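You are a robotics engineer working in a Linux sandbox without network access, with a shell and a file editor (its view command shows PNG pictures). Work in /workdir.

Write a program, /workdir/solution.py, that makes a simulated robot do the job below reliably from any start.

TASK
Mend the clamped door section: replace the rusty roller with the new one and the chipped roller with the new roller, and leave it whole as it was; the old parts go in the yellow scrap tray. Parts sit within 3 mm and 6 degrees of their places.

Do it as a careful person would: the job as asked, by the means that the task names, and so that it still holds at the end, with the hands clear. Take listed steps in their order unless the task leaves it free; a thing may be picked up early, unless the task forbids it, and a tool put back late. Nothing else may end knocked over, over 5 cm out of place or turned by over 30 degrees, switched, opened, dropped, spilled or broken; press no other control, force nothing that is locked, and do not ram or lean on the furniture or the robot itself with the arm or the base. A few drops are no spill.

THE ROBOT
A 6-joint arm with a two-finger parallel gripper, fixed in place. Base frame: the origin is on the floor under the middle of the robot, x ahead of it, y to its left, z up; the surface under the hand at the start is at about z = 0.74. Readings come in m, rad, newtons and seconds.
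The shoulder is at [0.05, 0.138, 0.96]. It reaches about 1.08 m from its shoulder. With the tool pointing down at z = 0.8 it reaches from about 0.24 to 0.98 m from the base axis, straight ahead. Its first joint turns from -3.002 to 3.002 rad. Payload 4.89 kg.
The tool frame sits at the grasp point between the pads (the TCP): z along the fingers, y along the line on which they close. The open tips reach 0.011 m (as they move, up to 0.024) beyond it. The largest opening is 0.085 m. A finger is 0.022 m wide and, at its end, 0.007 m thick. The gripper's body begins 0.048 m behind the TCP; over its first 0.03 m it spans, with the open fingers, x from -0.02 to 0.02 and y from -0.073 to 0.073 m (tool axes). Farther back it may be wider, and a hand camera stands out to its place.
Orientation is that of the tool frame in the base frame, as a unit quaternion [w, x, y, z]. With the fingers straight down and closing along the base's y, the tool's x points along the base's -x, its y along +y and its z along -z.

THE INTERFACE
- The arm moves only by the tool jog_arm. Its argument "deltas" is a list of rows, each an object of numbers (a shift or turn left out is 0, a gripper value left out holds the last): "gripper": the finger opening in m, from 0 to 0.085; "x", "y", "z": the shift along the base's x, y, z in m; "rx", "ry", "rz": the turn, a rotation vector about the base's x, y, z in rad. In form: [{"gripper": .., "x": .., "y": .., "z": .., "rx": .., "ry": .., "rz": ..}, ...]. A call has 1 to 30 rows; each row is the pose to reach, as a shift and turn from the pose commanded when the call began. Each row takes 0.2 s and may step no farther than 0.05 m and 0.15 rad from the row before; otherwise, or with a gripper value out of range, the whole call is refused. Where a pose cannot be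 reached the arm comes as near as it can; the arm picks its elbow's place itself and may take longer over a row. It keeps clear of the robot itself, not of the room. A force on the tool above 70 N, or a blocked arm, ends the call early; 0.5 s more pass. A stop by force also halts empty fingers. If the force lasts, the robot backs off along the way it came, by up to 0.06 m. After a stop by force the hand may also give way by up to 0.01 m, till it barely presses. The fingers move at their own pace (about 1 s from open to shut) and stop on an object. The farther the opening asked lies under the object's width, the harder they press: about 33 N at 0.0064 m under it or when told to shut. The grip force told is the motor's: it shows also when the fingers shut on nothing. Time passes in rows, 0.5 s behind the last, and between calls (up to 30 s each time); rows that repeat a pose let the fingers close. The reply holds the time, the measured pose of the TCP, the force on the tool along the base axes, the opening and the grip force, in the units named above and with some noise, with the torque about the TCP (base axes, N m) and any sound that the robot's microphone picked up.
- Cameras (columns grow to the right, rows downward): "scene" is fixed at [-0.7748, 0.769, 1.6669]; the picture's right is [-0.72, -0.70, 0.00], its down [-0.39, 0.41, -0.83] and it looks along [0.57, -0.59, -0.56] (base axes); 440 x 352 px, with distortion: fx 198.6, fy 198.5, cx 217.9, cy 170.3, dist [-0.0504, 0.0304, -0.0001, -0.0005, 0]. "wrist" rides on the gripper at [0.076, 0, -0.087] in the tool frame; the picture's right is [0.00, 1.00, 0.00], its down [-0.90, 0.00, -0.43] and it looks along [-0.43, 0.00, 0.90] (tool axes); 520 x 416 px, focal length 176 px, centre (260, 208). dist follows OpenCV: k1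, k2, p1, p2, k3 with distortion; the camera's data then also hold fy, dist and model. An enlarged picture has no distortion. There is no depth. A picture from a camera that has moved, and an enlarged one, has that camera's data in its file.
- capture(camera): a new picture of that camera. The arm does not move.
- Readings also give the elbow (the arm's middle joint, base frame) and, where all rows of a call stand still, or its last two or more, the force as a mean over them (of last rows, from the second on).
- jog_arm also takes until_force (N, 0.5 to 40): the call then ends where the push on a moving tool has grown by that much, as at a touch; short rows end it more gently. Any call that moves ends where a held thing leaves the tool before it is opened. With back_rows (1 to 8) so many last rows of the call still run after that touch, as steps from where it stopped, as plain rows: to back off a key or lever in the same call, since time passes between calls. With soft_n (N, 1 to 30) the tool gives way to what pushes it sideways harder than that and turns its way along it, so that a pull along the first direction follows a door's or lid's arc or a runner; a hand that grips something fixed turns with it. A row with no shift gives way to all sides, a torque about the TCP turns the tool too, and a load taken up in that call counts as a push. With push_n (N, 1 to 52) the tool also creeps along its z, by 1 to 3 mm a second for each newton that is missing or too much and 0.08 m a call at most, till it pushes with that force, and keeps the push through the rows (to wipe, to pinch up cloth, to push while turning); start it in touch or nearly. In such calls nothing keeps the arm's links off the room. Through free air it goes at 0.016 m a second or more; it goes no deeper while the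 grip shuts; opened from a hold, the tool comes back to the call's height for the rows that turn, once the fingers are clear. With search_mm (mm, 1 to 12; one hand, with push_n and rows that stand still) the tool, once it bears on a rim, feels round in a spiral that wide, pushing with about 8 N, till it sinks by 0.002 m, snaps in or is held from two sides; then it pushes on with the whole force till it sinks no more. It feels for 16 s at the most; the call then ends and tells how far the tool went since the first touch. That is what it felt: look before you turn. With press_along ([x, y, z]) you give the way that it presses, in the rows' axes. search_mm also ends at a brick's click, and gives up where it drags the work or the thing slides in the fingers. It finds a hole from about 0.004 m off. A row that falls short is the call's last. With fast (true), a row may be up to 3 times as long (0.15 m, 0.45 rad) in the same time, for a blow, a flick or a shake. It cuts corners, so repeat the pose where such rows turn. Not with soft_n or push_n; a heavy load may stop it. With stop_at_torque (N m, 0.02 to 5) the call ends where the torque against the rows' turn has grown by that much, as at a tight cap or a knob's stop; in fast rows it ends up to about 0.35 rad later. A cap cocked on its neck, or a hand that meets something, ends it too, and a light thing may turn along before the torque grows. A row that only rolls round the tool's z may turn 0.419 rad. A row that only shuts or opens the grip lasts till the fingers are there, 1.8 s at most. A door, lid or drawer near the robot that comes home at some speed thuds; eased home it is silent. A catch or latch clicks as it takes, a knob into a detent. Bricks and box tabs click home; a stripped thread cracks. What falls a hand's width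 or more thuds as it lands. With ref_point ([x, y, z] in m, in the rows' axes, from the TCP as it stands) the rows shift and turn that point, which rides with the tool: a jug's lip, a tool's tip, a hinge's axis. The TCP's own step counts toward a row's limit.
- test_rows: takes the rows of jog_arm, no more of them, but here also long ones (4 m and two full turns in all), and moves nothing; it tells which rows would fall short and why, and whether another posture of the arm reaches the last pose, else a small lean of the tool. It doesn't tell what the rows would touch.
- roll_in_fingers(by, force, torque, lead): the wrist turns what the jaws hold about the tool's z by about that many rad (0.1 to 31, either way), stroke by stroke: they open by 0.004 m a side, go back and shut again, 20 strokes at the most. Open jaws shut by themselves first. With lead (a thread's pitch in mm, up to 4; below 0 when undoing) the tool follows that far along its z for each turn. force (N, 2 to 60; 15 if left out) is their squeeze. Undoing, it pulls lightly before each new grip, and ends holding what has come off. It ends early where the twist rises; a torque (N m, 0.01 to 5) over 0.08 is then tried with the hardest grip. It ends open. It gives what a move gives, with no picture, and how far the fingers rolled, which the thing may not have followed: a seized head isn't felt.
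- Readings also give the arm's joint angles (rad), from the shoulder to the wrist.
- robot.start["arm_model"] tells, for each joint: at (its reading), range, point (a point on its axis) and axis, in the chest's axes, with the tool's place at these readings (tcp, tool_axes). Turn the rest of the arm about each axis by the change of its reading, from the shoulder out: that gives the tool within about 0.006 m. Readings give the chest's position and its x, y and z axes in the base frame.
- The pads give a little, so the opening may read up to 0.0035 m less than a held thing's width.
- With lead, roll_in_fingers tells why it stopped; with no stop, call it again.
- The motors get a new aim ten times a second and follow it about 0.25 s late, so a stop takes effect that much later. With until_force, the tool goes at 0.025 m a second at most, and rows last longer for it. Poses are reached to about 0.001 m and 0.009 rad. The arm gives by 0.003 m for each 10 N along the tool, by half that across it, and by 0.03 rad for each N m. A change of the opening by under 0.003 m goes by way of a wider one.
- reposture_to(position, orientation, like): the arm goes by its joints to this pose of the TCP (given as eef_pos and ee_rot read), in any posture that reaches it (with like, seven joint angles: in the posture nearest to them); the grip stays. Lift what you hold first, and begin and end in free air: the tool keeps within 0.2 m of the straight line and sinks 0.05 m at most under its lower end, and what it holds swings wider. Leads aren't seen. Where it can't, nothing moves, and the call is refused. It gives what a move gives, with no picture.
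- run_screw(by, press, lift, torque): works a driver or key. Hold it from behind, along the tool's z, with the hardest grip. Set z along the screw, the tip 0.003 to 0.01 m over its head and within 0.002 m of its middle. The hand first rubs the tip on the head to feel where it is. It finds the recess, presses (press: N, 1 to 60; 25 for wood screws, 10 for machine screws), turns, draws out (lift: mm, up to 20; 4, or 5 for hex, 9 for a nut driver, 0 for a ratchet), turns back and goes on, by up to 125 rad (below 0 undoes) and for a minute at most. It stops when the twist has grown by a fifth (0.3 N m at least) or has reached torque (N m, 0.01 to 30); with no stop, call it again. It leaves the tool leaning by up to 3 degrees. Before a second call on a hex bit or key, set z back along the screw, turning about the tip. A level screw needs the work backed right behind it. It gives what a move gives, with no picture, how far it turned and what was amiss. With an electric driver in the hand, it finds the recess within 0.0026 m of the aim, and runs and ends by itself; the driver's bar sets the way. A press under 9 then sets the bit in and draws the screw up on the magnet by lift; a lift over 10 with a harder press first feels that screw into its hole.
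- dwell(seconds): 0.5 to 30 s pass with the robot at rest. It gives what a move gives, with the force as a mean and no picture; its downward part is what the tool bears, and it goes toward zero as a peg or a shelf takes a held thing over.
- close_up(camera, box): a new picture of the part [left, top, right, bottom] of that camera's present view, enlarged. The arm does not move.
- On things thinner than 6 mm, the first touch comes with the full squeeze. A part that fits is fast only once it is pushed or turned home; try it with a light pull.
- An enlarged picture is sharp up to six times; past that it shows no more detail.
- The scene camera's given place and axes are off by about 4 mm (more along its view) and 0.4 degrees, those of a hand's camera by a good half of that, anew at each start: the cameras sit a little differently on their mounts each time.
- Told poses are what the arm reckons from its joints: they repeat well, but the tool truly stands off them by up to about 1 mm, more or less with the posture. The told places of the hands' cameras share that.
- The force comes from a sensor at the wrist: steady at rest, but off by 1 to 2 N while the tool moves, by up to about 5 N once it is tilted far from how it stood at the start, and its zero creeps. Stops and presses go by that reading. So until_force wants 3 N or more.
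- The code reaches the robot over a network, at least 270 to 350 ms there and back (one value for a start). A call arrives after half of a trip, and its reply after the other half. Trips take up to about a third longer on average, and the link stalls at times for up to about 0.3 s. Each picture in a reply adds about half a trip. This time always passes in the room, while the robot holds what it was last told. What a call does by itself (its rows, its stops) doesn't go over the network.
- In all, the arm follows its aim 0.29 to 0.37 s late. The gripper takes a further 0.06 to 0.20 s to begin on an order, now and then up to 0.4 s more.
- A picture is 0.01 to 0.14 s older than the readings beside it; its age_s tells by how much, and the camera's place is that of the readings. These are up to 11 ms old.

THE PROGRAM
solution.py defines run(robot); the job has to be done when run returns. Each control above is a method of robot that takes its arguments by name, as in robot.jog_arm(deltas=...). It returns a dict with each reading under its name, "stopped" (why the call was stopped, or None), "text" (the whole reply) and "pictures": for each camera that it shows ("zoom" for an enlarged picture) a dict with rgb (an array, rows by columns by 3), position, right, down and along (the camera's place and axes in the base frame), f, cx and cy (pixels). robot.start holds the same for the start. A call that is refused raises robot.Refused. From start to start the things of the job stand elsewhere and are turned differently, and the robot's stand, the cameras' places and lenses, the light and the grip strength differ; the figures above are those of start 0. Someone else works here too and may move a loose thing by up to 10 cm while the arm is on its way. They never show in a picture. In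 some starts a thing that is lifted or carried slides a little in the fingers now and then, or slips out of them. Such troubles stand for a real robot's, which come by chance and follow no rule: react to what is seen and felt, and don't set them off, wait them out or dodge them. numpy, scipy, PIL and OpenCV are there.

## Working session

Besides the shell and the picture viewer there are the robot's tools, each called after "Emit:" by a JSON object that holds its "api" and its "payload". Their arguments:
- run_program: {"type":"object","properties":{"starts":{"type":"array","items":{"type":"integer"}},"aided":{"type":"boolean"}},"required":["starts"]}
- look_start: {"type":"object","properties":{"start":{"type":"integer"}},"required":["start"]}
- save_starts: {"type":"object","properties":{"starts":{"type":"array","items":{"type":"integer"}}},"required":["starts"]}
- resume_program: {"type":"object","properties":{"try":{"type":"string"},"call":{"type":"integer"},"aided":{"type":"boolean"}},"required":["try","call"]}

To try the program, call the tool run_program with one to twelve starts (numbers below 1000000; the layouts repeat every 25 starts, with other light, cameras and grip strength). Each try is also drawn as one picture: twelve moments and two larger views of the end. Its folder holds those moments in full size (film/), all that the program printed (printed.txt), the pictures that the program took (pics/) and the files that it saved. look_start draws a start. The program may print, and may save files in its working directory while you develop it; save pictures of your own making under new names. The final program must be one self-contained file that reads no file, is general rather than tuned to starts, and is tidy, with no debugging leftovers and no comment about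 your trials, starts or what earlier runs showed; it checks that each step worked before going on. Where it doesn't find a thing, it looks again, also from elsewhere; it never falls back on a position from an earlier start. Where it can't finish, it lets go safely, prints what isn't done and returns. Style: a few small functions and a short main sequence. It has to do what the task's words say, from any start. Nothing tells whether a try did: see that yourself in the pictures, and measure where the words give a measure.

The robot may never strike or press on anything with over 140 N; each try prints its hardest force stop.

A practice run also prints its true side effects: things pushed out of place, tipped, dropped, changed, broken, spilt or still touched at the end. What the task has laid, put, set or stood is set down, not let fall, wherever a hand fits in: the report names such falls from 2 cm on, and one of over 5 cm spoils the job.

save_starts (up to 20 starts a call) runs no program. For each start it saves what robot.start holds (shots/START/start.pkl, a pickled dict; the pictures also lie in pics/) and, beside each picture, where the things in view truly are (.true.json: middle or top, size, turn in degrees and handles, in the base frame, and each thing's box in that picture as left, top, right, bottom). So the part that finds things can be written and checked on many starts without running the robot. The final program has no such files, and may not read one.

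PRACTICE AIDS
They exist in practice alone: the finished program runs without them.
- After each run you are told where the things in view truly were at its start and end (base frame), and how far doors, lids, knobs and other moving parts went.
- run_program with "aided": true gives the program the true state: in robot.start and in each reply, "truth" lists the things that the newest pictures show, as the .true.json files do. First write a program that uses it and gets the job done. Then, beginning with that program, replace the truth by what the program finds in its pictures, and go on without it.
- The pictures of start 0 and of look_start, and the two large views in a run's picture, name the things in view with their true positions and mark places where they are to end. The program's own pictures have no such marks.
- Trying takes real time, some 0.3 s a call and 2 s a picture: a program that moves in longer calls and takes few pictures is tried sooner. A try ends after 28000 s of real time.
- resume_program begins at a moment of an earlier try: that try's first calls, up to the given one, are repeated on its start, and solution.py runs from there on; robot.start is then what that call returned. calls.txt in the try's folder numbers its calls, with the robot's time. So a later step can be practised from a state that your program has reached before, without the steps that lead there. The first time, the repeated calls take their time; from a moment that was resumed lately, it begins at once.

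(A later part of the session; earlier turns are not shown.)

Emit:
{"api": "run_program", "payload": {"starts": [250,251,252,253,254,255,256,257,258,259]}}

```text
start 250: the program ran to its end; ended at 849 s after 385 calls; force stops 0; side effects: none; picture: runs/063_start250/film.png
truly, at the start (base frame, m): new roller middle [0.463, 0.593, 0.749], turned -2.0 degrees; new roller middle [0.496, 0.736, 0.749], turned 108.0 degrees; cover strip middle [0.675, 0.506, 0.799], turned -45.0 degrees; rusty roller middle [0.551, 0.615, 0.777], turned -45.0 degrees; chipped roller middle [0.785, 0.381, 0.777], turned -45.0 degrees; yellow scrap tray top [0.966, 0.304, 0.744], turned -31.0 degrees
truly, at the end (base frame, m): new roller middle [0.784, 0.382, 0.777], turned -45.0 degrees; new roller middle [0.552, 0.615, 0.777], turned -45.0 degrees; cover strip middle [0.675, 0.506, 0.799], turned -45.0 degrees; rusty roller middle [0.982, 0.331, 0.753], turned -31.0 degrees; chipped roller middle [0.95, 0.277, 0.753], turned -31.0 degrees; yellow scrap tray top [0.966, 0.304, 0.744], turned -31.0 degrees; new roller wheel middle [0.542, 0.605, 0.777], turned to 8.8 degrees (shut 0.0, open 360.0); leaflet middle [0.744, 0.737, 0.875], turned -46.0 degrees; end block middle [0.361, 0.849, 0.752], turned -42.0 degrees; grease tub middle [0.552, 0.962, 0.775], turned -33.0 degrees; new roller wheel middle [0.775, 0.373, 0.777], turned to 0.0 degrees (shut 0.0, open 360.0); axle cap middle [0.378, 0.916, 0.747], turned -45.0 degrees
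truly, parts that move: chipped roller wheel turns from 0 (shut) to 360 (open) degrees: 0 at the start, 0 to 0 on the way, 0 at the end; rusty roller wheel turns from 0 (shut) to 360 (open) degrees: 0 at the start, -0.7 to 0 on the way, -0.7 at the end; new roller wheel turns from 0 (shut) to 360 (open) degrees: 0 at the start, -0.3 to 8.8 on the way, 0 at the end; new roller wheel turns from 0 (shut) to 360 (open) degrees: 0 at the start, 0 to 0 on the way, 0 at the end; new roller wheel turns from 0 (shut) to 360 (open) degrees: 0 at the start, -0.5 to 0 on the way, -0.5 at the end; new roller wheel turns from 0 (shut) to 360 (open) degrees: -0.4 at the start, -0.4 to -0.4 on the way, -0.4 at the end; new roller wheel turns from 0 (shut) to 360 (open) degrees: -0.4 at the start, -0.4 to -0.4 on the way, -0.4 at the end; new roller wheel turns from 0 (shut) to 360 (open) degrees: -0.4 at the start, -0.4 to -0.4 on the way, -0.4 at the end
Miss: the cover strip slipped out of the fingers
Miss: the rusty roller slipped out of the fingers
Miss: the rivet slipped out of the fingers
The door section is mended.

start 251: the program ran to its end; ended at 1008 s after 417 calls; force stops 0; side effects: none; picture: runs/063_start251/film.png
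truly, at the start (base frame, m): new roller middle [0.464, 0.772, 0.749], turned 149.0 degrees; new roller middle [0.564, 0.753, 0.749], turned -135.0 degrees; cover strip middle [0.64, 0.541, 0.799], turned -45.0 degrees; rusty roller middle [0.516, 0.65, 0.777], turned -45.0 degrees; chipped roller middle [0.749, 0.417, 0.777], turned -45.0 degrees; yellow scrap tray top [0.944, 0.396, 0.744], turned -50.0 degrees; rusty roller wheel middle [0.506, 0.641, 0.777], turned to 0.0 degrees (shut 0.0, open 360.0); chipped roller wheel middle [0.74, 0.407, 0.777], turned to 0.0 degrees (shut 0.0, open 360.0)
truly, at the end (base frame, m): new roller middle [0.464, 0.772, 0.749], turned 149.0 degrees; new roller middle [0.513, 0.647, 0.777], turned -44.0 degrees; push rivet middle [0.388, 0.717, 0.775], turned 134.0 degrees; push rivet middle [0.757, 0.424, 0.784], turned -45.0 degrees; cover strip middle [0.477, 0.378, 0.747], turned -45.0 degrees; rusty roller middle [0.967, 0.415, 0.753], turned -51.0 degrees; chipped roller middle [0.749, 0.417, 0.777], turned -45.0 degrees; yellow scrap tray top [0.944, 0.396, 0.744], turned -50.0 degrees; new roller wheel middle [0.504, 0.637, 0.777], turned to -20.6 degrees (shut 0.0, open 360.0); end block middle [0.326, 0.885, 0.752], turned -42.0 degrees; spacer ring middle [0.278, 0.921, 0.744], turned -45.0 degrees; axle cap middle [0.343, 0.951, 0.747], turned -45.0 degrees; side plate middle [0.192, 0.906, 0.751], turned -45.0 degrees; plate rest middle [0.192, 0.906, 0.745], turned -45.0 degrees; grease tub middle [0.516, 0.997, 0.775], turned -33.0 degrees; knurled nut middle [0.308, 0.998, 0.746], turned -45.0 degrees
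truly, parts that move: rusty roller wheel turns from 0 (shut) to 360 (open) degrees: 0 at the start, 0 to 0 on the way, 0 at the end; chipped roller wheel turns from 0 (shut) to 360 (open) degrees: 0 at the start, 0 to 0 on the way, 0 at the end; new roller wheel turns from 0 (shut) to 360 (open) degrees: 0 at the start, 0 to 0 on the way, 0 at the end; new roller wheel turns from 0 (shut) to 360 (open) degrees: 0 at the start, 0 to 0 on the way, 0 at the end; new roller wheel turns from 0 (shut) to 360 (open) degrees: 0 at the start, -22.1 to 0 on the way, -20.6 at the end; new roller wheel turns from 0 (shut) to 360 (open) degrees: -20.6 at the start, -20.6 to -20.5 on the way, -20.5 at the end
Miss: the rivet did not snap home
Miss: the rivet did not snap home
Miss: the rivet did not snap home
Miss: the rivet did not snap home
Miss: the rivet did not go into its hole
Miss: the rivet did not snap home
Miss: the rivet did not snap home
Miss: the rivet did not go into its hole
Miss: the fallen rivet is not in the fingers
Miss: the rivet did not snap home
Miss: the arm fell short
Not done: push its rivet home; draw the chipped roller's rivet; put the chipped roller in the tray; slide a new roller in; push its rivet home; put the cover strip back

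start 252: the program ran to its end; ended at 871 s after 386 calls; force stops 0; side effects: none; picture: runs/063_start252/film.png
truly, at the start (base frame, m): new roller middle [0.708, 0.649, 0.749], turned 87.0 degrees; new roller middle [0.555, 0.708, 0.749], turned -154.0 degrees; cover strip middle [0.711, 0.4, 0.799], turned -45.0 degrees; rusty roller middle [0.587, 0.509, 0.777], turned -45.0 degrees; chipped roller middle [0.82, 0.275, 0.777], turned -45.0 degrees; yellow scrap tray top [0.905, 0.134, 0.744], turned -73.0 degrees; chipped roller wheel middle [0.81, 0.266, 0.777], turned to 0.0 degrees (shut 0.0, open 360.0); rusty roller wheel middle [0.577, 0.499, 0.777], turned to 0.0 degrees (shut 0.0, open 360.0)
truly, at the end (base frame, m): new roller middle [0.82, 0.276, 0.777], turned -45.0 degrees; new roller middle [0.586, 0.509, 0.777], turned -45.0 degrees; cover strip middle [0.711, 0.4, 0.799], turned -45.0 degrees; rusty roller middle [0.936, 0.145, 0.753], turned -73.0 degrees; chipped roller middle [0.876, 0.126, 0.753], turned -72.0 degrees; yellow scrap tray top [0.905, 0.134, 0.744], turned -73.0 degrees; new roller wheel middle [0.577, 0.5, 0.777], turned to 30.2 degrees (shut 0.0, open 360.0); end block middle [0.396, 0.743, 0.752], turned -42.0 degrees; grease tub middle [0.587, 0.856, 0.775], turned -33.0 degrees; leaflet middle [0.943, 0.635, 0.875], turned -46.0 degrees; new roller wheel middle [0.81, 0.267, 0.777], turned to 12.0 degrees (shut 0.0, open 360.0); axle cap middle [0.414, 0.81, 0.747], turned -45.0 degrees
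truly, parts that move: chipped roller wheel turns from 0 (shut) to 360 (open) degrees: 0 at the start, 0 to 0 on the way, 0 at the end; rusty roller wheel turns from 0 (shut) to 360 (open) degrees: 0 at the start, 0 to 0 on the way, 0 at the end; new roller wheel turns from 0 (shut) to 360 (open) degrees: 0 at the start, -0.2 to 30.3 on the way, 30.2 at the end; new roller wheel turns from 0 (shut) to 360 (open) degrees: 0 at the start, 0 to 0 on the way, 0 at the end; new roller wheel turns from 0 (shut) to 360 (open) degrees: 0 at the start, 0 to 0 on the way, 0 at the end; new roller wheel turns from 0 (shut) to 360 (open) degrees: 30.2 at the start, 30.2 to 30.2 on the way, 30.2 at the end; new roller wheel turns from 0 (shut) to 360 (open) degrees: 12 at the start, 12 to 12 on the way, 12 at the end
Miss: the rivet slipped out of the fingers
Miss: the rivet slipped out of the fingers
Miss: the rivet did not snap home
Miss: the rivet slipped out of the fingers
Miss: the rivet is not in the fingers
The door section is mended.

start 253: the program ran to its end; ended at 616 s after 268 calls; force stops 0; side effects: none; picture: runs/063_start253/film.png
truly, at the start (base frame, m): new roller middle [0.537, 0.772, 0.749], turned -79.0 degrees; new roller middle [0.436, 0.483, 0.749], turned 179.0 degrees; cover strip middle [0.605, 0.576, 0.799], turned -45.0 degrees; chipped roller middle [0.714, 0.452, 0.777], turned -45.0 degrees; yellow scrap tray top [0.763, 0.297, 0.744], turned -17.0 degrees
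truly, at the end (base frame, m): new roller middle [0.481, 0.686, 0.777], turned -45.0 degrees; new roller middle [0.715, 0.452, 0.777], turned -45.0 degrees; cover strip middle [0.605, 0.576, 0.799], turned -45.0 degrees; rusty roller middle [0.773, 0.327, 0.753], turned -17.0 degrees; chipped roller middle [0.754, 0.266, 0.753], turned -17.0 degrees; yellow scrap tray top [0.763, 0.297, 0.744], turned -17.0 degrees; new roller wheel middle [0.471, 0.676, 0.777], turned to -3.9 degrees (shut 0.0, open 360.0); end block middle [0.29, 0.92, 0.752], turned -42.0 degrees; leaflet middle [0.824, 0.809, 0.875], turned -52.0 degrees; grease tub middle [0.481, 1.032, 0.775], turned -33.0 degrees; new roller wheel middle [0.705, 0.443, 0.777], turned to 26.5 degrees (shut 0.0, open 360.0); axle cap middle [0.308, 0.986, 0.747], turned -45.0 degrees
truly, parts that move: rusty roller wheel turns from 0 (shut) to 360 (open) degrees: 0 at the start, 0 to 0 on the way, -0 at the end; chipped roller wheel turns from 0 (shut) to 360 (open) degrees: 0 at the start, 0 to 0 on the way, -0 at the end; new roller wheel turns from 0 (shut) to 360 (open) degrees: 0 at the start, 0 to 0 on the way, 0 at the end; new roller wheel turns from 0 (shut) to 360 (open) degrees: 0 at the start, 0 to 0 on the way, 0 at the end; new roller wheel turns from 0 (shut) to 360 (open) degrees: 0 at the start, -3.9 to 26.5 on the way, -3.9 at the end; new roller wheel turns from 0 (shut) to 360 (open) degrees: -3.8 at the start, -3.9 to -3.8 on the way, -3.9 at the end; new roller wheel turns from 0 (shut) to 360 (open) degrees: -3.9 at the start, -3.9 to -3.9 on the way, -3.9 at the end; new roller wheel turns from 0 (shut) to 360 (open) degrees: -3.9 at the start, -3.9 to -3.9 on the way, -3.9 at the end
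Miss: the new roller is not where it was
The door section is mended.

start 254: the program ran to its end; ended at 1345 s after 589 calls; force stops 0; side effects: none; picture: runs/063_start254/film.png
truly, at the start (base frame, m): new roller middle [0.307, 0.488, 0.749], turned 160.0 degrees; new roller middle [0.582, 0.343, 0.749], turned 106.0 degrees; cover strip middle [0.604, 0.506, 0.799], turned -45.0 degrees; chipped roller middle [0.714, 0.382, 0.777], turned -45.0 degrees; yellow scrap tray top [0.802, 0.268, 0.744], turned -50.0 degrees; yellow scrap tray middle [0.802, 0.268, 0.755], turned -50.0 degrees; new roller wheel middle [0.595, 0.347, 0.749], turned to 0.0 degrees (shut 0.0, open 360.0); chipped roller wheel middle [0.704, 0.372, 0.777], turned to 0.0 degrees (shut 0.0, open 360.0)
truly, at the end (base frame, m): new roller middle [0.48, 0.615, 0.777], turned -45.0 degrees; new roller middle [0.714, 0.382, 0.777], turned -45.0 degrees; cover strip middle [0.604, 0.506, 0.799], turned -45.0 degrees; rusty roller middle [0.828, 0.289, 0.753], turned -50.0 degrees; chipped roller middle [0.779, 0.249, 0.753], turned -50.0 degrees; yellow scrap tray top [0.802, 0.268, 0.744], turned -50.0 degrees; new roller wheel middle [0.471, 0.606, 0.777], turned to 32.6 degrees (shut 0.0, open 360.0); leaflet middle [0.795, 0.746, 0.875], turned -39.0 degrees; end block middle [0.29, 0.85, 0.752], turned -42.0 degrees; grease tub middle [0.48, 0.962, 0.775], turned -33.0 degrees; new roller wheel middle [0.705, 0.372, 0.777], turned to 20.6 degrees (shut 0.0, open 360.0); axle cap middle [0.307, 0.916, 0.747], turned -45.0 degrees
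truly, parts that move: new roller wheel turns from 0 (shut) to 360 (open) degrees: 0 at the start, 0 to 32.6 on the way, 20.6 at the end; chipped roller wheel turns from 0 (shut) to 360 (open) degrees: 0 at the start, 0 to 0 on the way, -0 at the end; rusty roller wheel turns from 0 (shut) to 360 (open) degrees: 0 at the start, 0 to 0 on the way, 0 at the end; new roller wheel turns from 0 (shut) to 360 (open) degrees: 0 at the start, 0 to 0 on the way, 0 at the end; new roller wheel turns from 0 (shut) to 360 (open) degrees: 0 at the start, 0 to 0 on the way, 0 at the end; new roller wheel turns from 0 (shut) to 360 (open) degrees: 0 at the start, 0 to 0 on the way, 0 at the end; new roller wheel turns from 0 (shut) to 360 (open) degrees: 0 at the start, 0 to 0 on the way, 0 at the end; new roller wheel turns from 0 (shut) to 360 (open) degrees: 0 at the start, 0 to 0 on the way, 0 at the end
Miss: the new roller slipped out of the fingers
Miss: the new roller is not where it was
Miss: the rivet slipped out of the fingers
Miss: the rivet slipped out of the fingers
Miss: the rivet did not snap home
Miss: the rivet did not snap home
Miss: the rivet did not snap home
Miss: the rivet did not snap home
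Miss: the rivet slipped out of the fingers
Miss: the rivet did not go into its hole
Miss: the rivet did not snap home
Miss: the rivet did not snap home
Miss: the rivet slipped out of the fingers
The door section is mended.

start 255: the program ran to its end; ended at 552 s after 235 calls; force stops 0; side effects: none; picture: runs/063_start255/film.png
truly, at the start (base frame, m): new roller middle [0.375, 0.719, 0.749], turned -152.0 degrees; new roller middle [0.495, 0.712, 0.749], turned 150.0 degrees; cover strip middle [0.605, 0.435, 0.799], turned -45.0 degrees; rusty roller middle [0.48, 0.544, 0.777], turned -45.0 degrees; chipped roller middle [0.714, 0.311, 0.777], turned -45.0 degrees; yellow scrap tray top [0.899, 0.233, 0.744], turned -6.0 degrees; rusty roller wheel middle [0.471, 0.535, 0.777], turned to 0.0 degrees (shut 0.0, open 360.0); chipped roller wheel middle [0.704, 0.301, 0.777], turned to 0.0 degrees (shut 0.0, open 360.0); leaflet middle [0.747, 0.577, 0.875], turned -36.0 degrees
truly, at the end (base frame, m): new roller middle [0.714, 0.311, 0.777], turned -44.0 degrees; new roller middle [0.481, 0.544, 0.777], turned -45.0 degrees; cover strip middle [0.605, 0.435, 0.799], turned -45.0 degrees; rusty roller middle [0.903, 0.265, 0.753], turned -6.0 degrees; chipped roller middle [0.896, 0.202, 0.753], turned -5.0 degrees; yellow scrap tray top [0.899, 0.233, 0.744], turned -6.0 degrees; new roller wheel middle [0.705, 0.301, 0.777], turned to 23.8 degrees (shut 0.0, open 360.0); rusty roller wheel middle [0.901, 0.252, 0.753], turned to 0.0 degrees (shut 0.0, open 360.0); leaflet middle [0.747, 0.577, 0.875], turned -36.0 degrees; yellow scrap tray middle [0.899, 0.233, 0.755], turned -6.0 degrees; chipped roller wheel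 middle [0.895, 0.189, 0.753], turned to 0.0 degrees (shut 0.0, open 360.0); new roller wheel middle [0.472, 0.534, 0.777], turned to -0.3 degrees (shut 0.0, open 360.0)
truly, parts that move: rusty roller wheel turns from 0 (shut) to 360 (open) degrees: 0 at the start, 0 to 0 on the way, 0 at the end; chipped roller wheel turns from 0 (shut) to 360 (open) degrees: 0 at the start, 0 to 0 on the way, 0 at the end; new roller wheel turns from 0 (shut) to 360 (open) degrees: 0 at the start, -0.4 to 24 on the way, 23.8 at the end; new roller wheel turns from 0 (shut) to 360 (open) degrees: 0 at the start, 0 to 0 on the way, 0 at the end; new roller wheel turns from 0 (shut) to 360 (open) degrees: 0 at the start, 0 to 0 on the way, 0 at the end; new roller wheel turns from 0 (shut) to 360 (open) degrees: -0.4 at the start, -0.4 to -0.4 on the way, -0.4 at the end; new roller wheel turns from 0 (shut) to 360 (open) degrees: -0.3 at the start, -0.3 to -0.3 on the way, -0.3 at the end; new roller wheel turns from 0 (shut) to 360 (open) degrees: 23.8 at the start, 23.8 to 23.8 on the way, 23.8 at the end
The door section is mended.

start 256: the program ran to its end; ended at 576 s after 249 calls; force stops 0; side effects: none; picture: runs/063_start256/film.png
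truly, at the start (base frame, m): new roller middle [0.382, 0.431, 0.749], turned 9.0 degrees; new roller middle [0.676, 0.607, 0.749], turned 110.0 degrees; cover strip middle [0.604, 0.506, 0.799], turned -45.0 degrees; chipped roller middle [0.714, 0.382, 0.777], turned -45.0 degrees; yellow scrap tray top [0.864, 0.315, 0.744], turned -45.0 degrees; chipped roller wheel middle [0.704, 0.372, 0.777], turned to 0.0 degrees (shut 0.0, open 360.0)
truly, at the end (base frame, m): new roller middle [0.714, 0.382, 0.777], turned -45.0 degrees; new roller middle [0.481, 0.615, 0.777], turned -45.0 degrees; cover strip middle [0.604, 0.506, 0.799], turned -45.0 degrees; rusty roller middle [0.888, 0.339, 0.753], turned -45.0 degrees; chipped roller middle [0.842, 0.293, 0.753], turned -45.0 degrees; yellow scrap tray top [0.864, 0.315, 0.744], turned -45.0 degrees; new roller wheel middle [0.704, 0.373, 0.777], turned to 0.3 degrees (shut 0.0, open 360.0); chipped roller wheel middle [0.833, 0.284, 0.753], turned to 0.0 degrees (shut 0.0, open 360.0); rusty roller wheel middle [0.878, 0.33, 0.753], turned to -0.0 degrees (shut 0.0, open 360.0); yellow scrap tray middle [0.864, 0.315, 0.755], turned -45.0 degrees; leaflet middle [0.812, 0.685, 0.875], turned -46.0 degrees; new roller wheel middle [0.471, 0.606, 0.777], turned to 19.8 degrees (shut 0.0, open 360.0)
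truly, parts that move: chipped roller wheel turns from 0 (shut) to 360 (open) degrees: 0 at the start, 0 to 0 on the way, 0 at the end; new roller wheel turns from 0 (shut) to 360 (open) degrees: 0 at the start, 0 to 19.8 on the way, 0.3 at the end; rusty roller wheel turns from 0 (shut) to 360 (open) degrees: 0 at the start, 0 to 0 on the way, -0 at the end; new roller wheel turns from 0 (shut) to 360 (open) degrees: 0 at the start, 0 to 0 on the way, 0 at the end; new roller wheel turns from 0 (shut) to 360 (open) degrees: 0 at the start, 0 to 0 on the way, 0 at the end; new roller wheel turns from 0 (shut) to 360 (open) degrees: -0.1 at the start, -0.1 to -0.1 on the way, -0.1 at the end; new roller wheel turns from 0 (shut) to 360 (open) degrees: -0.1 at the start, -0.1 to -0.1 on the way, -0.1 at the end; new roller wheel turns from 0 (shut) to 360 (open) degrees: -0.1 at the start, -0.1 to -0.1 on the way, -0.1 at the end
The door section is mended.

start 257: the program ran to its end; ended at 534 s after 237 calls; force stops 0; side effects: none; picture: runs/063_start257/film.png
truly, at the start (base frame, m): new roller middle [0.637, 0.699, 0.749], turned 26.0 degrees; new roller middle [0.573, 0.448, 0.749], turned -21.0 degrees; cover strip middle [0.746, 0.435, 0.799], turned -45.0 degrees; chipped roller middle [0.855, 0.311, 0.777], turned -45.0 degrees; yellow scrap tray top [0.964, 0.204, 0.744], turned -54.0 degrees; new roller wheel middle [0.568, 0.436, 0.749], turned to 0.0 degrees (shut 0.0, open 360.0)
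truly, at the end (base frame, m): new roller middle [0.622, 0.545, 0.777], turned -45.0 degrees; new roller middle [0.855, 0.311, 0.777], turned -45.0 degrees; cover strip middle [0.746, 0.435, 0.799], turned -45.0 degrees; rusty roller middle [0.99, 0.224, 0.753], turned -54.0 degrees; chipped roller middle [0.938, 0.186, 0.753], turned -54.0 degrees; yellow scrap tray top [0.964, 0.204, 0.744], turned -54.0 degrees; new roller wheel middle [0.612, 0.535, 0.777], turned to 3.1 degrees (shut 0.0, open 360.0); leaflet middle [0.961, 0.618, 0.875], turned -46.0 degrees; end block middle [0.432, 0.779, 0.752], turned -42.0 degrees; grease tub middle [0.622, 0.891, 0.775], turned -33.0 degrees; new roller wheel middle [0.845, 0.302, 0.777], turned to 0.2 degrees (shut 0.0, open 360.0); axle cap middle [0.449, 0.845, 0.747], turned -45.0 degrees
truly, parts that move: new roller wheel turns from 0 (shut) to 360 (open) degrees: 0 at the start, 0 to 3.1 on the way, 3.1 at the end; chipped roller wheel turns from 0 (shut) to 360 (open) degrees: 0 at the start, 0 to 0 on the way, 0 at the end; rusty roller wheel turns from 0 (shut) to 360 (open) degrees: 0 at the start, 0 to 0 on the way, 0 at the end; new roller wheel turns from 0 (shut) to 360 (open) degrees: 0 at the start, 0 to 0.1 on the way, 0.1 at the end; new roller wheel turns from 0 (shut) to 360 (open) degrees: 0 at the start, -0.1 to 0 on the way, -0.1 at the end; new roller wheel turns from 0 (shut) to 360 (open) degrees: -0.1 at the start, -0.1 to -0.1 on the way, -0.1 at the end; new roller wheel turns from 0 (shut) to 360 (open) degrees: -0.1 at the start, -0.1 to -0.1 on the way, -0.1 at the end; new roller wheel turns from 0 (shut) to 360 (open) degrees: -0.1 at the start, -0.1 to -0.1 on the way, -0.1 at the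 end
The door section is mended.

start 258: the program ran to its end; ended at 598 s after 245 calls; force stops 0; side effects: none; picture: runs/063_start258/film.png
truly, at the start (base frame, m): new roller middle [0.665, 0.73, 0.749], turned 86.0 degrees; new roller middle [0.479, 0.479, 0.749], turned -166.0 degrees; cover strip middle [0.675, 0.506, 0.799], turned -45.0 degrees; rusty roller middle [0.551, 0.615, 0.777], turned -45.0 degrees; chipped roller middle [0.785, 0.381, 0.777], turned -45.0 degrees; yellow scrap tray top [0.998, 0.353, 0.744], turned -34.0 degrees
truly, at the end (base frame, m): new roller middle [0.552, 0.615, 0.777], turned -45.0 degrees; new roller middle [0.785, 0.381, 0.777], turned -44.0 degrees; cover strip middle [0.675, 0.506, 0.799], turned -45.0 degrees; rusty roller middle [1.013, 0.378, 0.753], turned -35.0 degrees; chipped roller middle [0.978, 0.326, 0.753], turned -34.0 degrees; yellow scrap tray top [0.998, 0.353, 0.744], turned -34.0 degrees; new roller wheel middle [0.776, 0.372, 0.777], turned to 26.5 degrees (shut 0.0, open 360.0); chipped roller wheel middle [0.971, 0.315, 0.753], turned to 0.0 degrees (shut 0.0, open 360.0); rusty roller wheel middle [1.005, 0.367, 0.753], turned to 0.8 degrees (shut 0.0, open 360.0); yellow scrap tray middle [0.998, 0.353, 0.755], turned -34.0 degrees; leaflet middle [0.879, 0.733, 0.875], turned -42.0 degrees; new roller wheel middle [0.542, 0.605, 0.777], turned to -6.1 degrees (shut 0.0, open 360.0)
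truly, parts that move: rusty roller wheel turns from 0 (shut) to 360 (open) degrees: 0 at the start, 0 to 0.8 on the way, 0.8 at the end; chipped roller wheel turns from 0 (shut) to 360 (open) degrees: 0 at the start, 0 to 0 on the way, 0 at the end; new roller wheel turns from 0 (shut) to 360 (open) degrees: 0 at the start, 0 to 0 on the way, 0 at the end; new roller wheel turns from 0 (shut) to 360 (open) degrees: 0 at the start, 0 to 0 on the way, 0 at the end; new roller wheel turns from 0 (shut) to 360 (open) degrees: 0 at the start, -6.1 to 26.6 on the way, 26.5 at the end; new roller wheel turns from 0 (shut) to 360 (open) degrees: 0 at the start, 0 to 0 on the way, 0 at the end; new roller wheel turns from 0 (shut) to 360 (open) degrees: -0 at the start, -0 to -0 on the way, -0 at the end; new roller wheel turns from 0 (shut) to 360 (open) degrees: -0 at the start, -0 to -0 on the way, -0 at the end
The door section is mended.

start 259: the program ran to its end; ended at 564 s after 238 calls; force stops 0; side effects: none; picture: runs/063_start259/film.png
truly, at the start (base frame, m): new roller middle [0.4, 0.931, 0.749], turned -40.0 degrees; new roller middle [0.484, 0.788, 0.749], turned 47.0 degrees; cover strip middle [0.605, 0.576, 0.799], turned -45.0 degrees; chipped roller middle [0.714, 0.452, 0.777], turned -45.0 degrees; yellow scrap tray top [0.849, 0.288, 0.744], turned -65.0 degrees
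truly, at the end (base frame, m): new roller middle [0.714, 0.452, 0.777], turned -45.0 degrees; new roller middle [0.481, 0.685, 0.777], turned -45.0 degrees; cover strip middle [0.605, 0.576, 0.799], turned -45.0 degrees; rusty roller middle [0.88, 0.299, 0.753], turned -66.0 degrees; chipped roller middle [0.822, 0.273, 0.753], turned -65.0 degrees; yellow scrap tray top [0.849, 0.288, 0.744], turned -65.0 degrees; new roller wheel middle [0.472, 0.676, 0.777], turned to 43.2 degrees (shut 0.0, open 360.0); end block middle [0.29, 0.92, 0.752], turned -42.0 degrees; leaflet middle [0.83, 0.759, 0.875], turned -48.0 degrees; grease tub middle [0.481, 1.032, 0.775], turned -33.0 degrees; new roller wheel middle [0.705, 0.442, 0.777], turned to -0.3 degrees (shut 0.0, open 360.0); axle cap middle [0.308, 0.986, 0.747], turned -45.0 degrees
truly, parts that move: chipped roller wheel turns from 0 (shut) to 360 (open) degrees: 0 at the start, 0 to 0 on the way, 0 at the end; rusty roller wheel turns from 0 (shut) to 360 (open) degrees: 0 at the start, 0 to 0 on the way, 0 at the end; new roller wheel turns from 0 (shut) to 360 (open) degrees: 0 at the start, -0.3 to 43.6 on the way, 43.2 at the end; new roller wheel turns from 0 (shut) to 360 (open) degrees: 0 at the start, 0 to 0 on the way, 0 at the end; new roller wheel turns from 0 (shut) to 360 (open) degrees: 0 at the start, 0 to 0 on the way, 0 at the end; new roller wheel turns from 0 (shut) to 360 (open) degrees: 43.2 at the start, 43.2 to 43.2 on the way, 43.2 at the end; new roller wheel turns from 0 (shut) to 360 (open) degrees: 43.2 at the start, 43.2 to 43.2 on the way, 43.2 at the end; new roller wheel turns from 0 (shut) to 360 (open) degrees: -0.3 at the start, -0.3 to -0.3 on the way, -0.3 at the end
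The door section is mended.
```

```bash
cd /workdir; ls runs/063_start251 runs/063_start251/pics | head -60 | tr '\n' ' '; echo; head -5 runs/063_start251/calls.txt; wc -l runs/063_start251/calls.txt; sed -n 85,175p runs/063_start251/calls.txt | cut -c1-150; uptime; ps aux --sort=-%cpu | head -5 | cut -c1-150
```

```text
runs/063_start251: calls.txt film film.png pics printed.txt solution.py  runs/063_start251/pics: 000_scene.json 000_scene.png 000_wrist.json 000_wrist.png 003_zoom.json 003_zoom.png 006_zoom.json 006_zoom.png 008_zoom.json 008_zoom.png 011_zoom.json 011_zoom.png 013_zoom.json 013_zoom.png 017_zoom.json 017_zoom.png 021_zoom.json 021_zoom.png 023_zoom.json 023_zoom.png 026_zoom.json 026_zoom.png 063_zoom.json 063_zoom.png 065_zoom.json 065_zoom.png 080_zoom.json 080_zoom.png 092_zoom.json 092_zoom.png 095_zoom.json 095_zoom.png 097_zoom.json 097_zoom.png 098_zoom.json 098_zoom.png 100_zoom.json 100_zoom.png 105_zoom.json 105_zoom.png 125_zoom.json 125_zoom.png 129_zoom.json 129_zoom.png 133_zoom.json 133_zoom.png 138_zoom.json 138_zoom.png 249_zoom.json 249_zoom.png 274_zoom.json 
1 1.2 s jog_arm
2 4.3 s jog_arm
3 4.7 s close_up
4 8.4 s jog_arm
5 8.8 s close_up
417 runs/063_start251/calls.txt
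85 193.2 s jog_arm
86 195.5 s jog_arm
87 197.4 s jog_arm
88 201.0 s jog_arm
89 205.1 s jog_arm
90 206.5 s jog_arm
91 208.5 s jog_arm
92 213.2 s jog_arm
93 215.0 s jog_arm
94 216.4 s jog_arm
95 217.9 s jog_arm
96 219.5 s jog_arm
97 223.5 s jog_arm
98 223.8 s close_up
99 227.0 s jog_arm
100 228.6 s jog_arm
101 229.0 s close_up
102 230.5 s jog_arm
103 233.7 s jog_arm
104 236.4 s jog_arm
105 236.7 s close_up
106 238.5 s jog_arm
107 240.6 s jog_arm
108 241.9 s jog_arm
109 242.3 s close_up
110 247.7 s jog_arm
111 249.7 s jog_arm
112 251.2 s jog_arm
113 253.2 s jog_arm
114 254.6 s jog_arm
115 259.7 s jog_arm
116 261.7 s jog_arm
117 264.4 s jog_arm
118 266.6 s jog_arm
119 269.2 s jog_arm
120 271.9 s jog_arm
121 273.2 s jog_arm
122 278.5 s jog_arm
123 279.7 s jog_arm
124 281.5 s jog_arm
125 284.1 s jog_arm
126 286.6 s jog_arm
127 288.6 s jog_arm
128 290.1 s jog_arm
129 295.4 s jog_arm
130 297.4 s jog_arm
131 298.9 s jog_arm
132 300.3 s jog_arm
133 301.6 s jog_arm
134 307.0 s jog_arm
135 309.1 s jog_arm
136 311.8 s jog_arm
137 314.0 s jog_arm
138 316.5 s jog_arm
139 319.1 s jog_arm
140 320.4 s jog_arm
141 325.8 s jog_arm
142 327.5 s jog_arm
143 330.1 s jog_arm
144 332.6 s jog_arm
145 334.5 s jog_arm
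146 336.1 s jog_arm
147 341.1 s jog_arm
148 343.1 s jog_arm
149 344.6 s jog_arm
150 346.0 s jog_arm
151 347.3 s jog_arm
152 352.6 s jog_arm
153 354.6 s jog_arm
154 357.3 s jog_arm
155 359.5 s jog_arm
156 362.0 s jog_arm
157 364.6 s jog_arm
158 365.9 s jog_arm
159 371.2 s jog_arm
160 373.1 s jog_arm
161 375.6 s jog_arm
162 378.1 s jog_arm
163 380.1 s jog_arm
164 381.6 s jog_arm
165 386.8 s jog_arm
166 388.6 s jog_arm
167 390.1 s jog_arm
168 392.0 s jog_arm
169 393.4 s jog_arm
170 398.7 s jog_arm
171 400.6 s jog_arm
172 403.4 s jog_arm
173 405.5 s jog_arm
174 408.1 s jog_arm
175 410.6 s jog_arm
 14:11:51 up 19:27,  0 users,  load average: 0.17, 0.05, 0.04
USER       PID %CPU %MEM    VSZ   RSS TTY      STAT START   TIME COMMAND
root         1  0.4  0.3  66580 14236 ?        S<Ll Dec23   5:33 /process_api --firecracker-init --addr 0.0.0.0:2024 --max-ws-buffer-size 32768 --bloc
root      5433  0.3  0.0      0     0 ?        I    Dec23   3:25 [kdamond.0]
root     16098  0.0  0.0      0     0 ?        I    13:34   0:00 [kworker/1:0-cgroup_pidlist_destroy]
```

```bash
cd /workdir && cmp solution.py final063.py && echo same && wc -l base.py vis.py job.py && cat mk.sh && ls runs | tail -15
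```

```text
same
  232 base.py
  110 vis.py
  949 job.py
 1291 total
#!/bin/bash
cd /workdir
cat base.py vis.py job.py > dev.py
if [ "$1" = final ]; then cp dev.py solution.py; else cat dev.py trace.py log.py > solution.py; fi
python3 -c "import ast;ast.parse(open('solution.py').read())"; wc -l dev.py
061_start117
062_start104
062_start107
062_start118
062_start119
063_start250
063_start251
063_start252
063_start253
063_start254
063_start255
063_start256
063_start257
063_start258
063_start259
```

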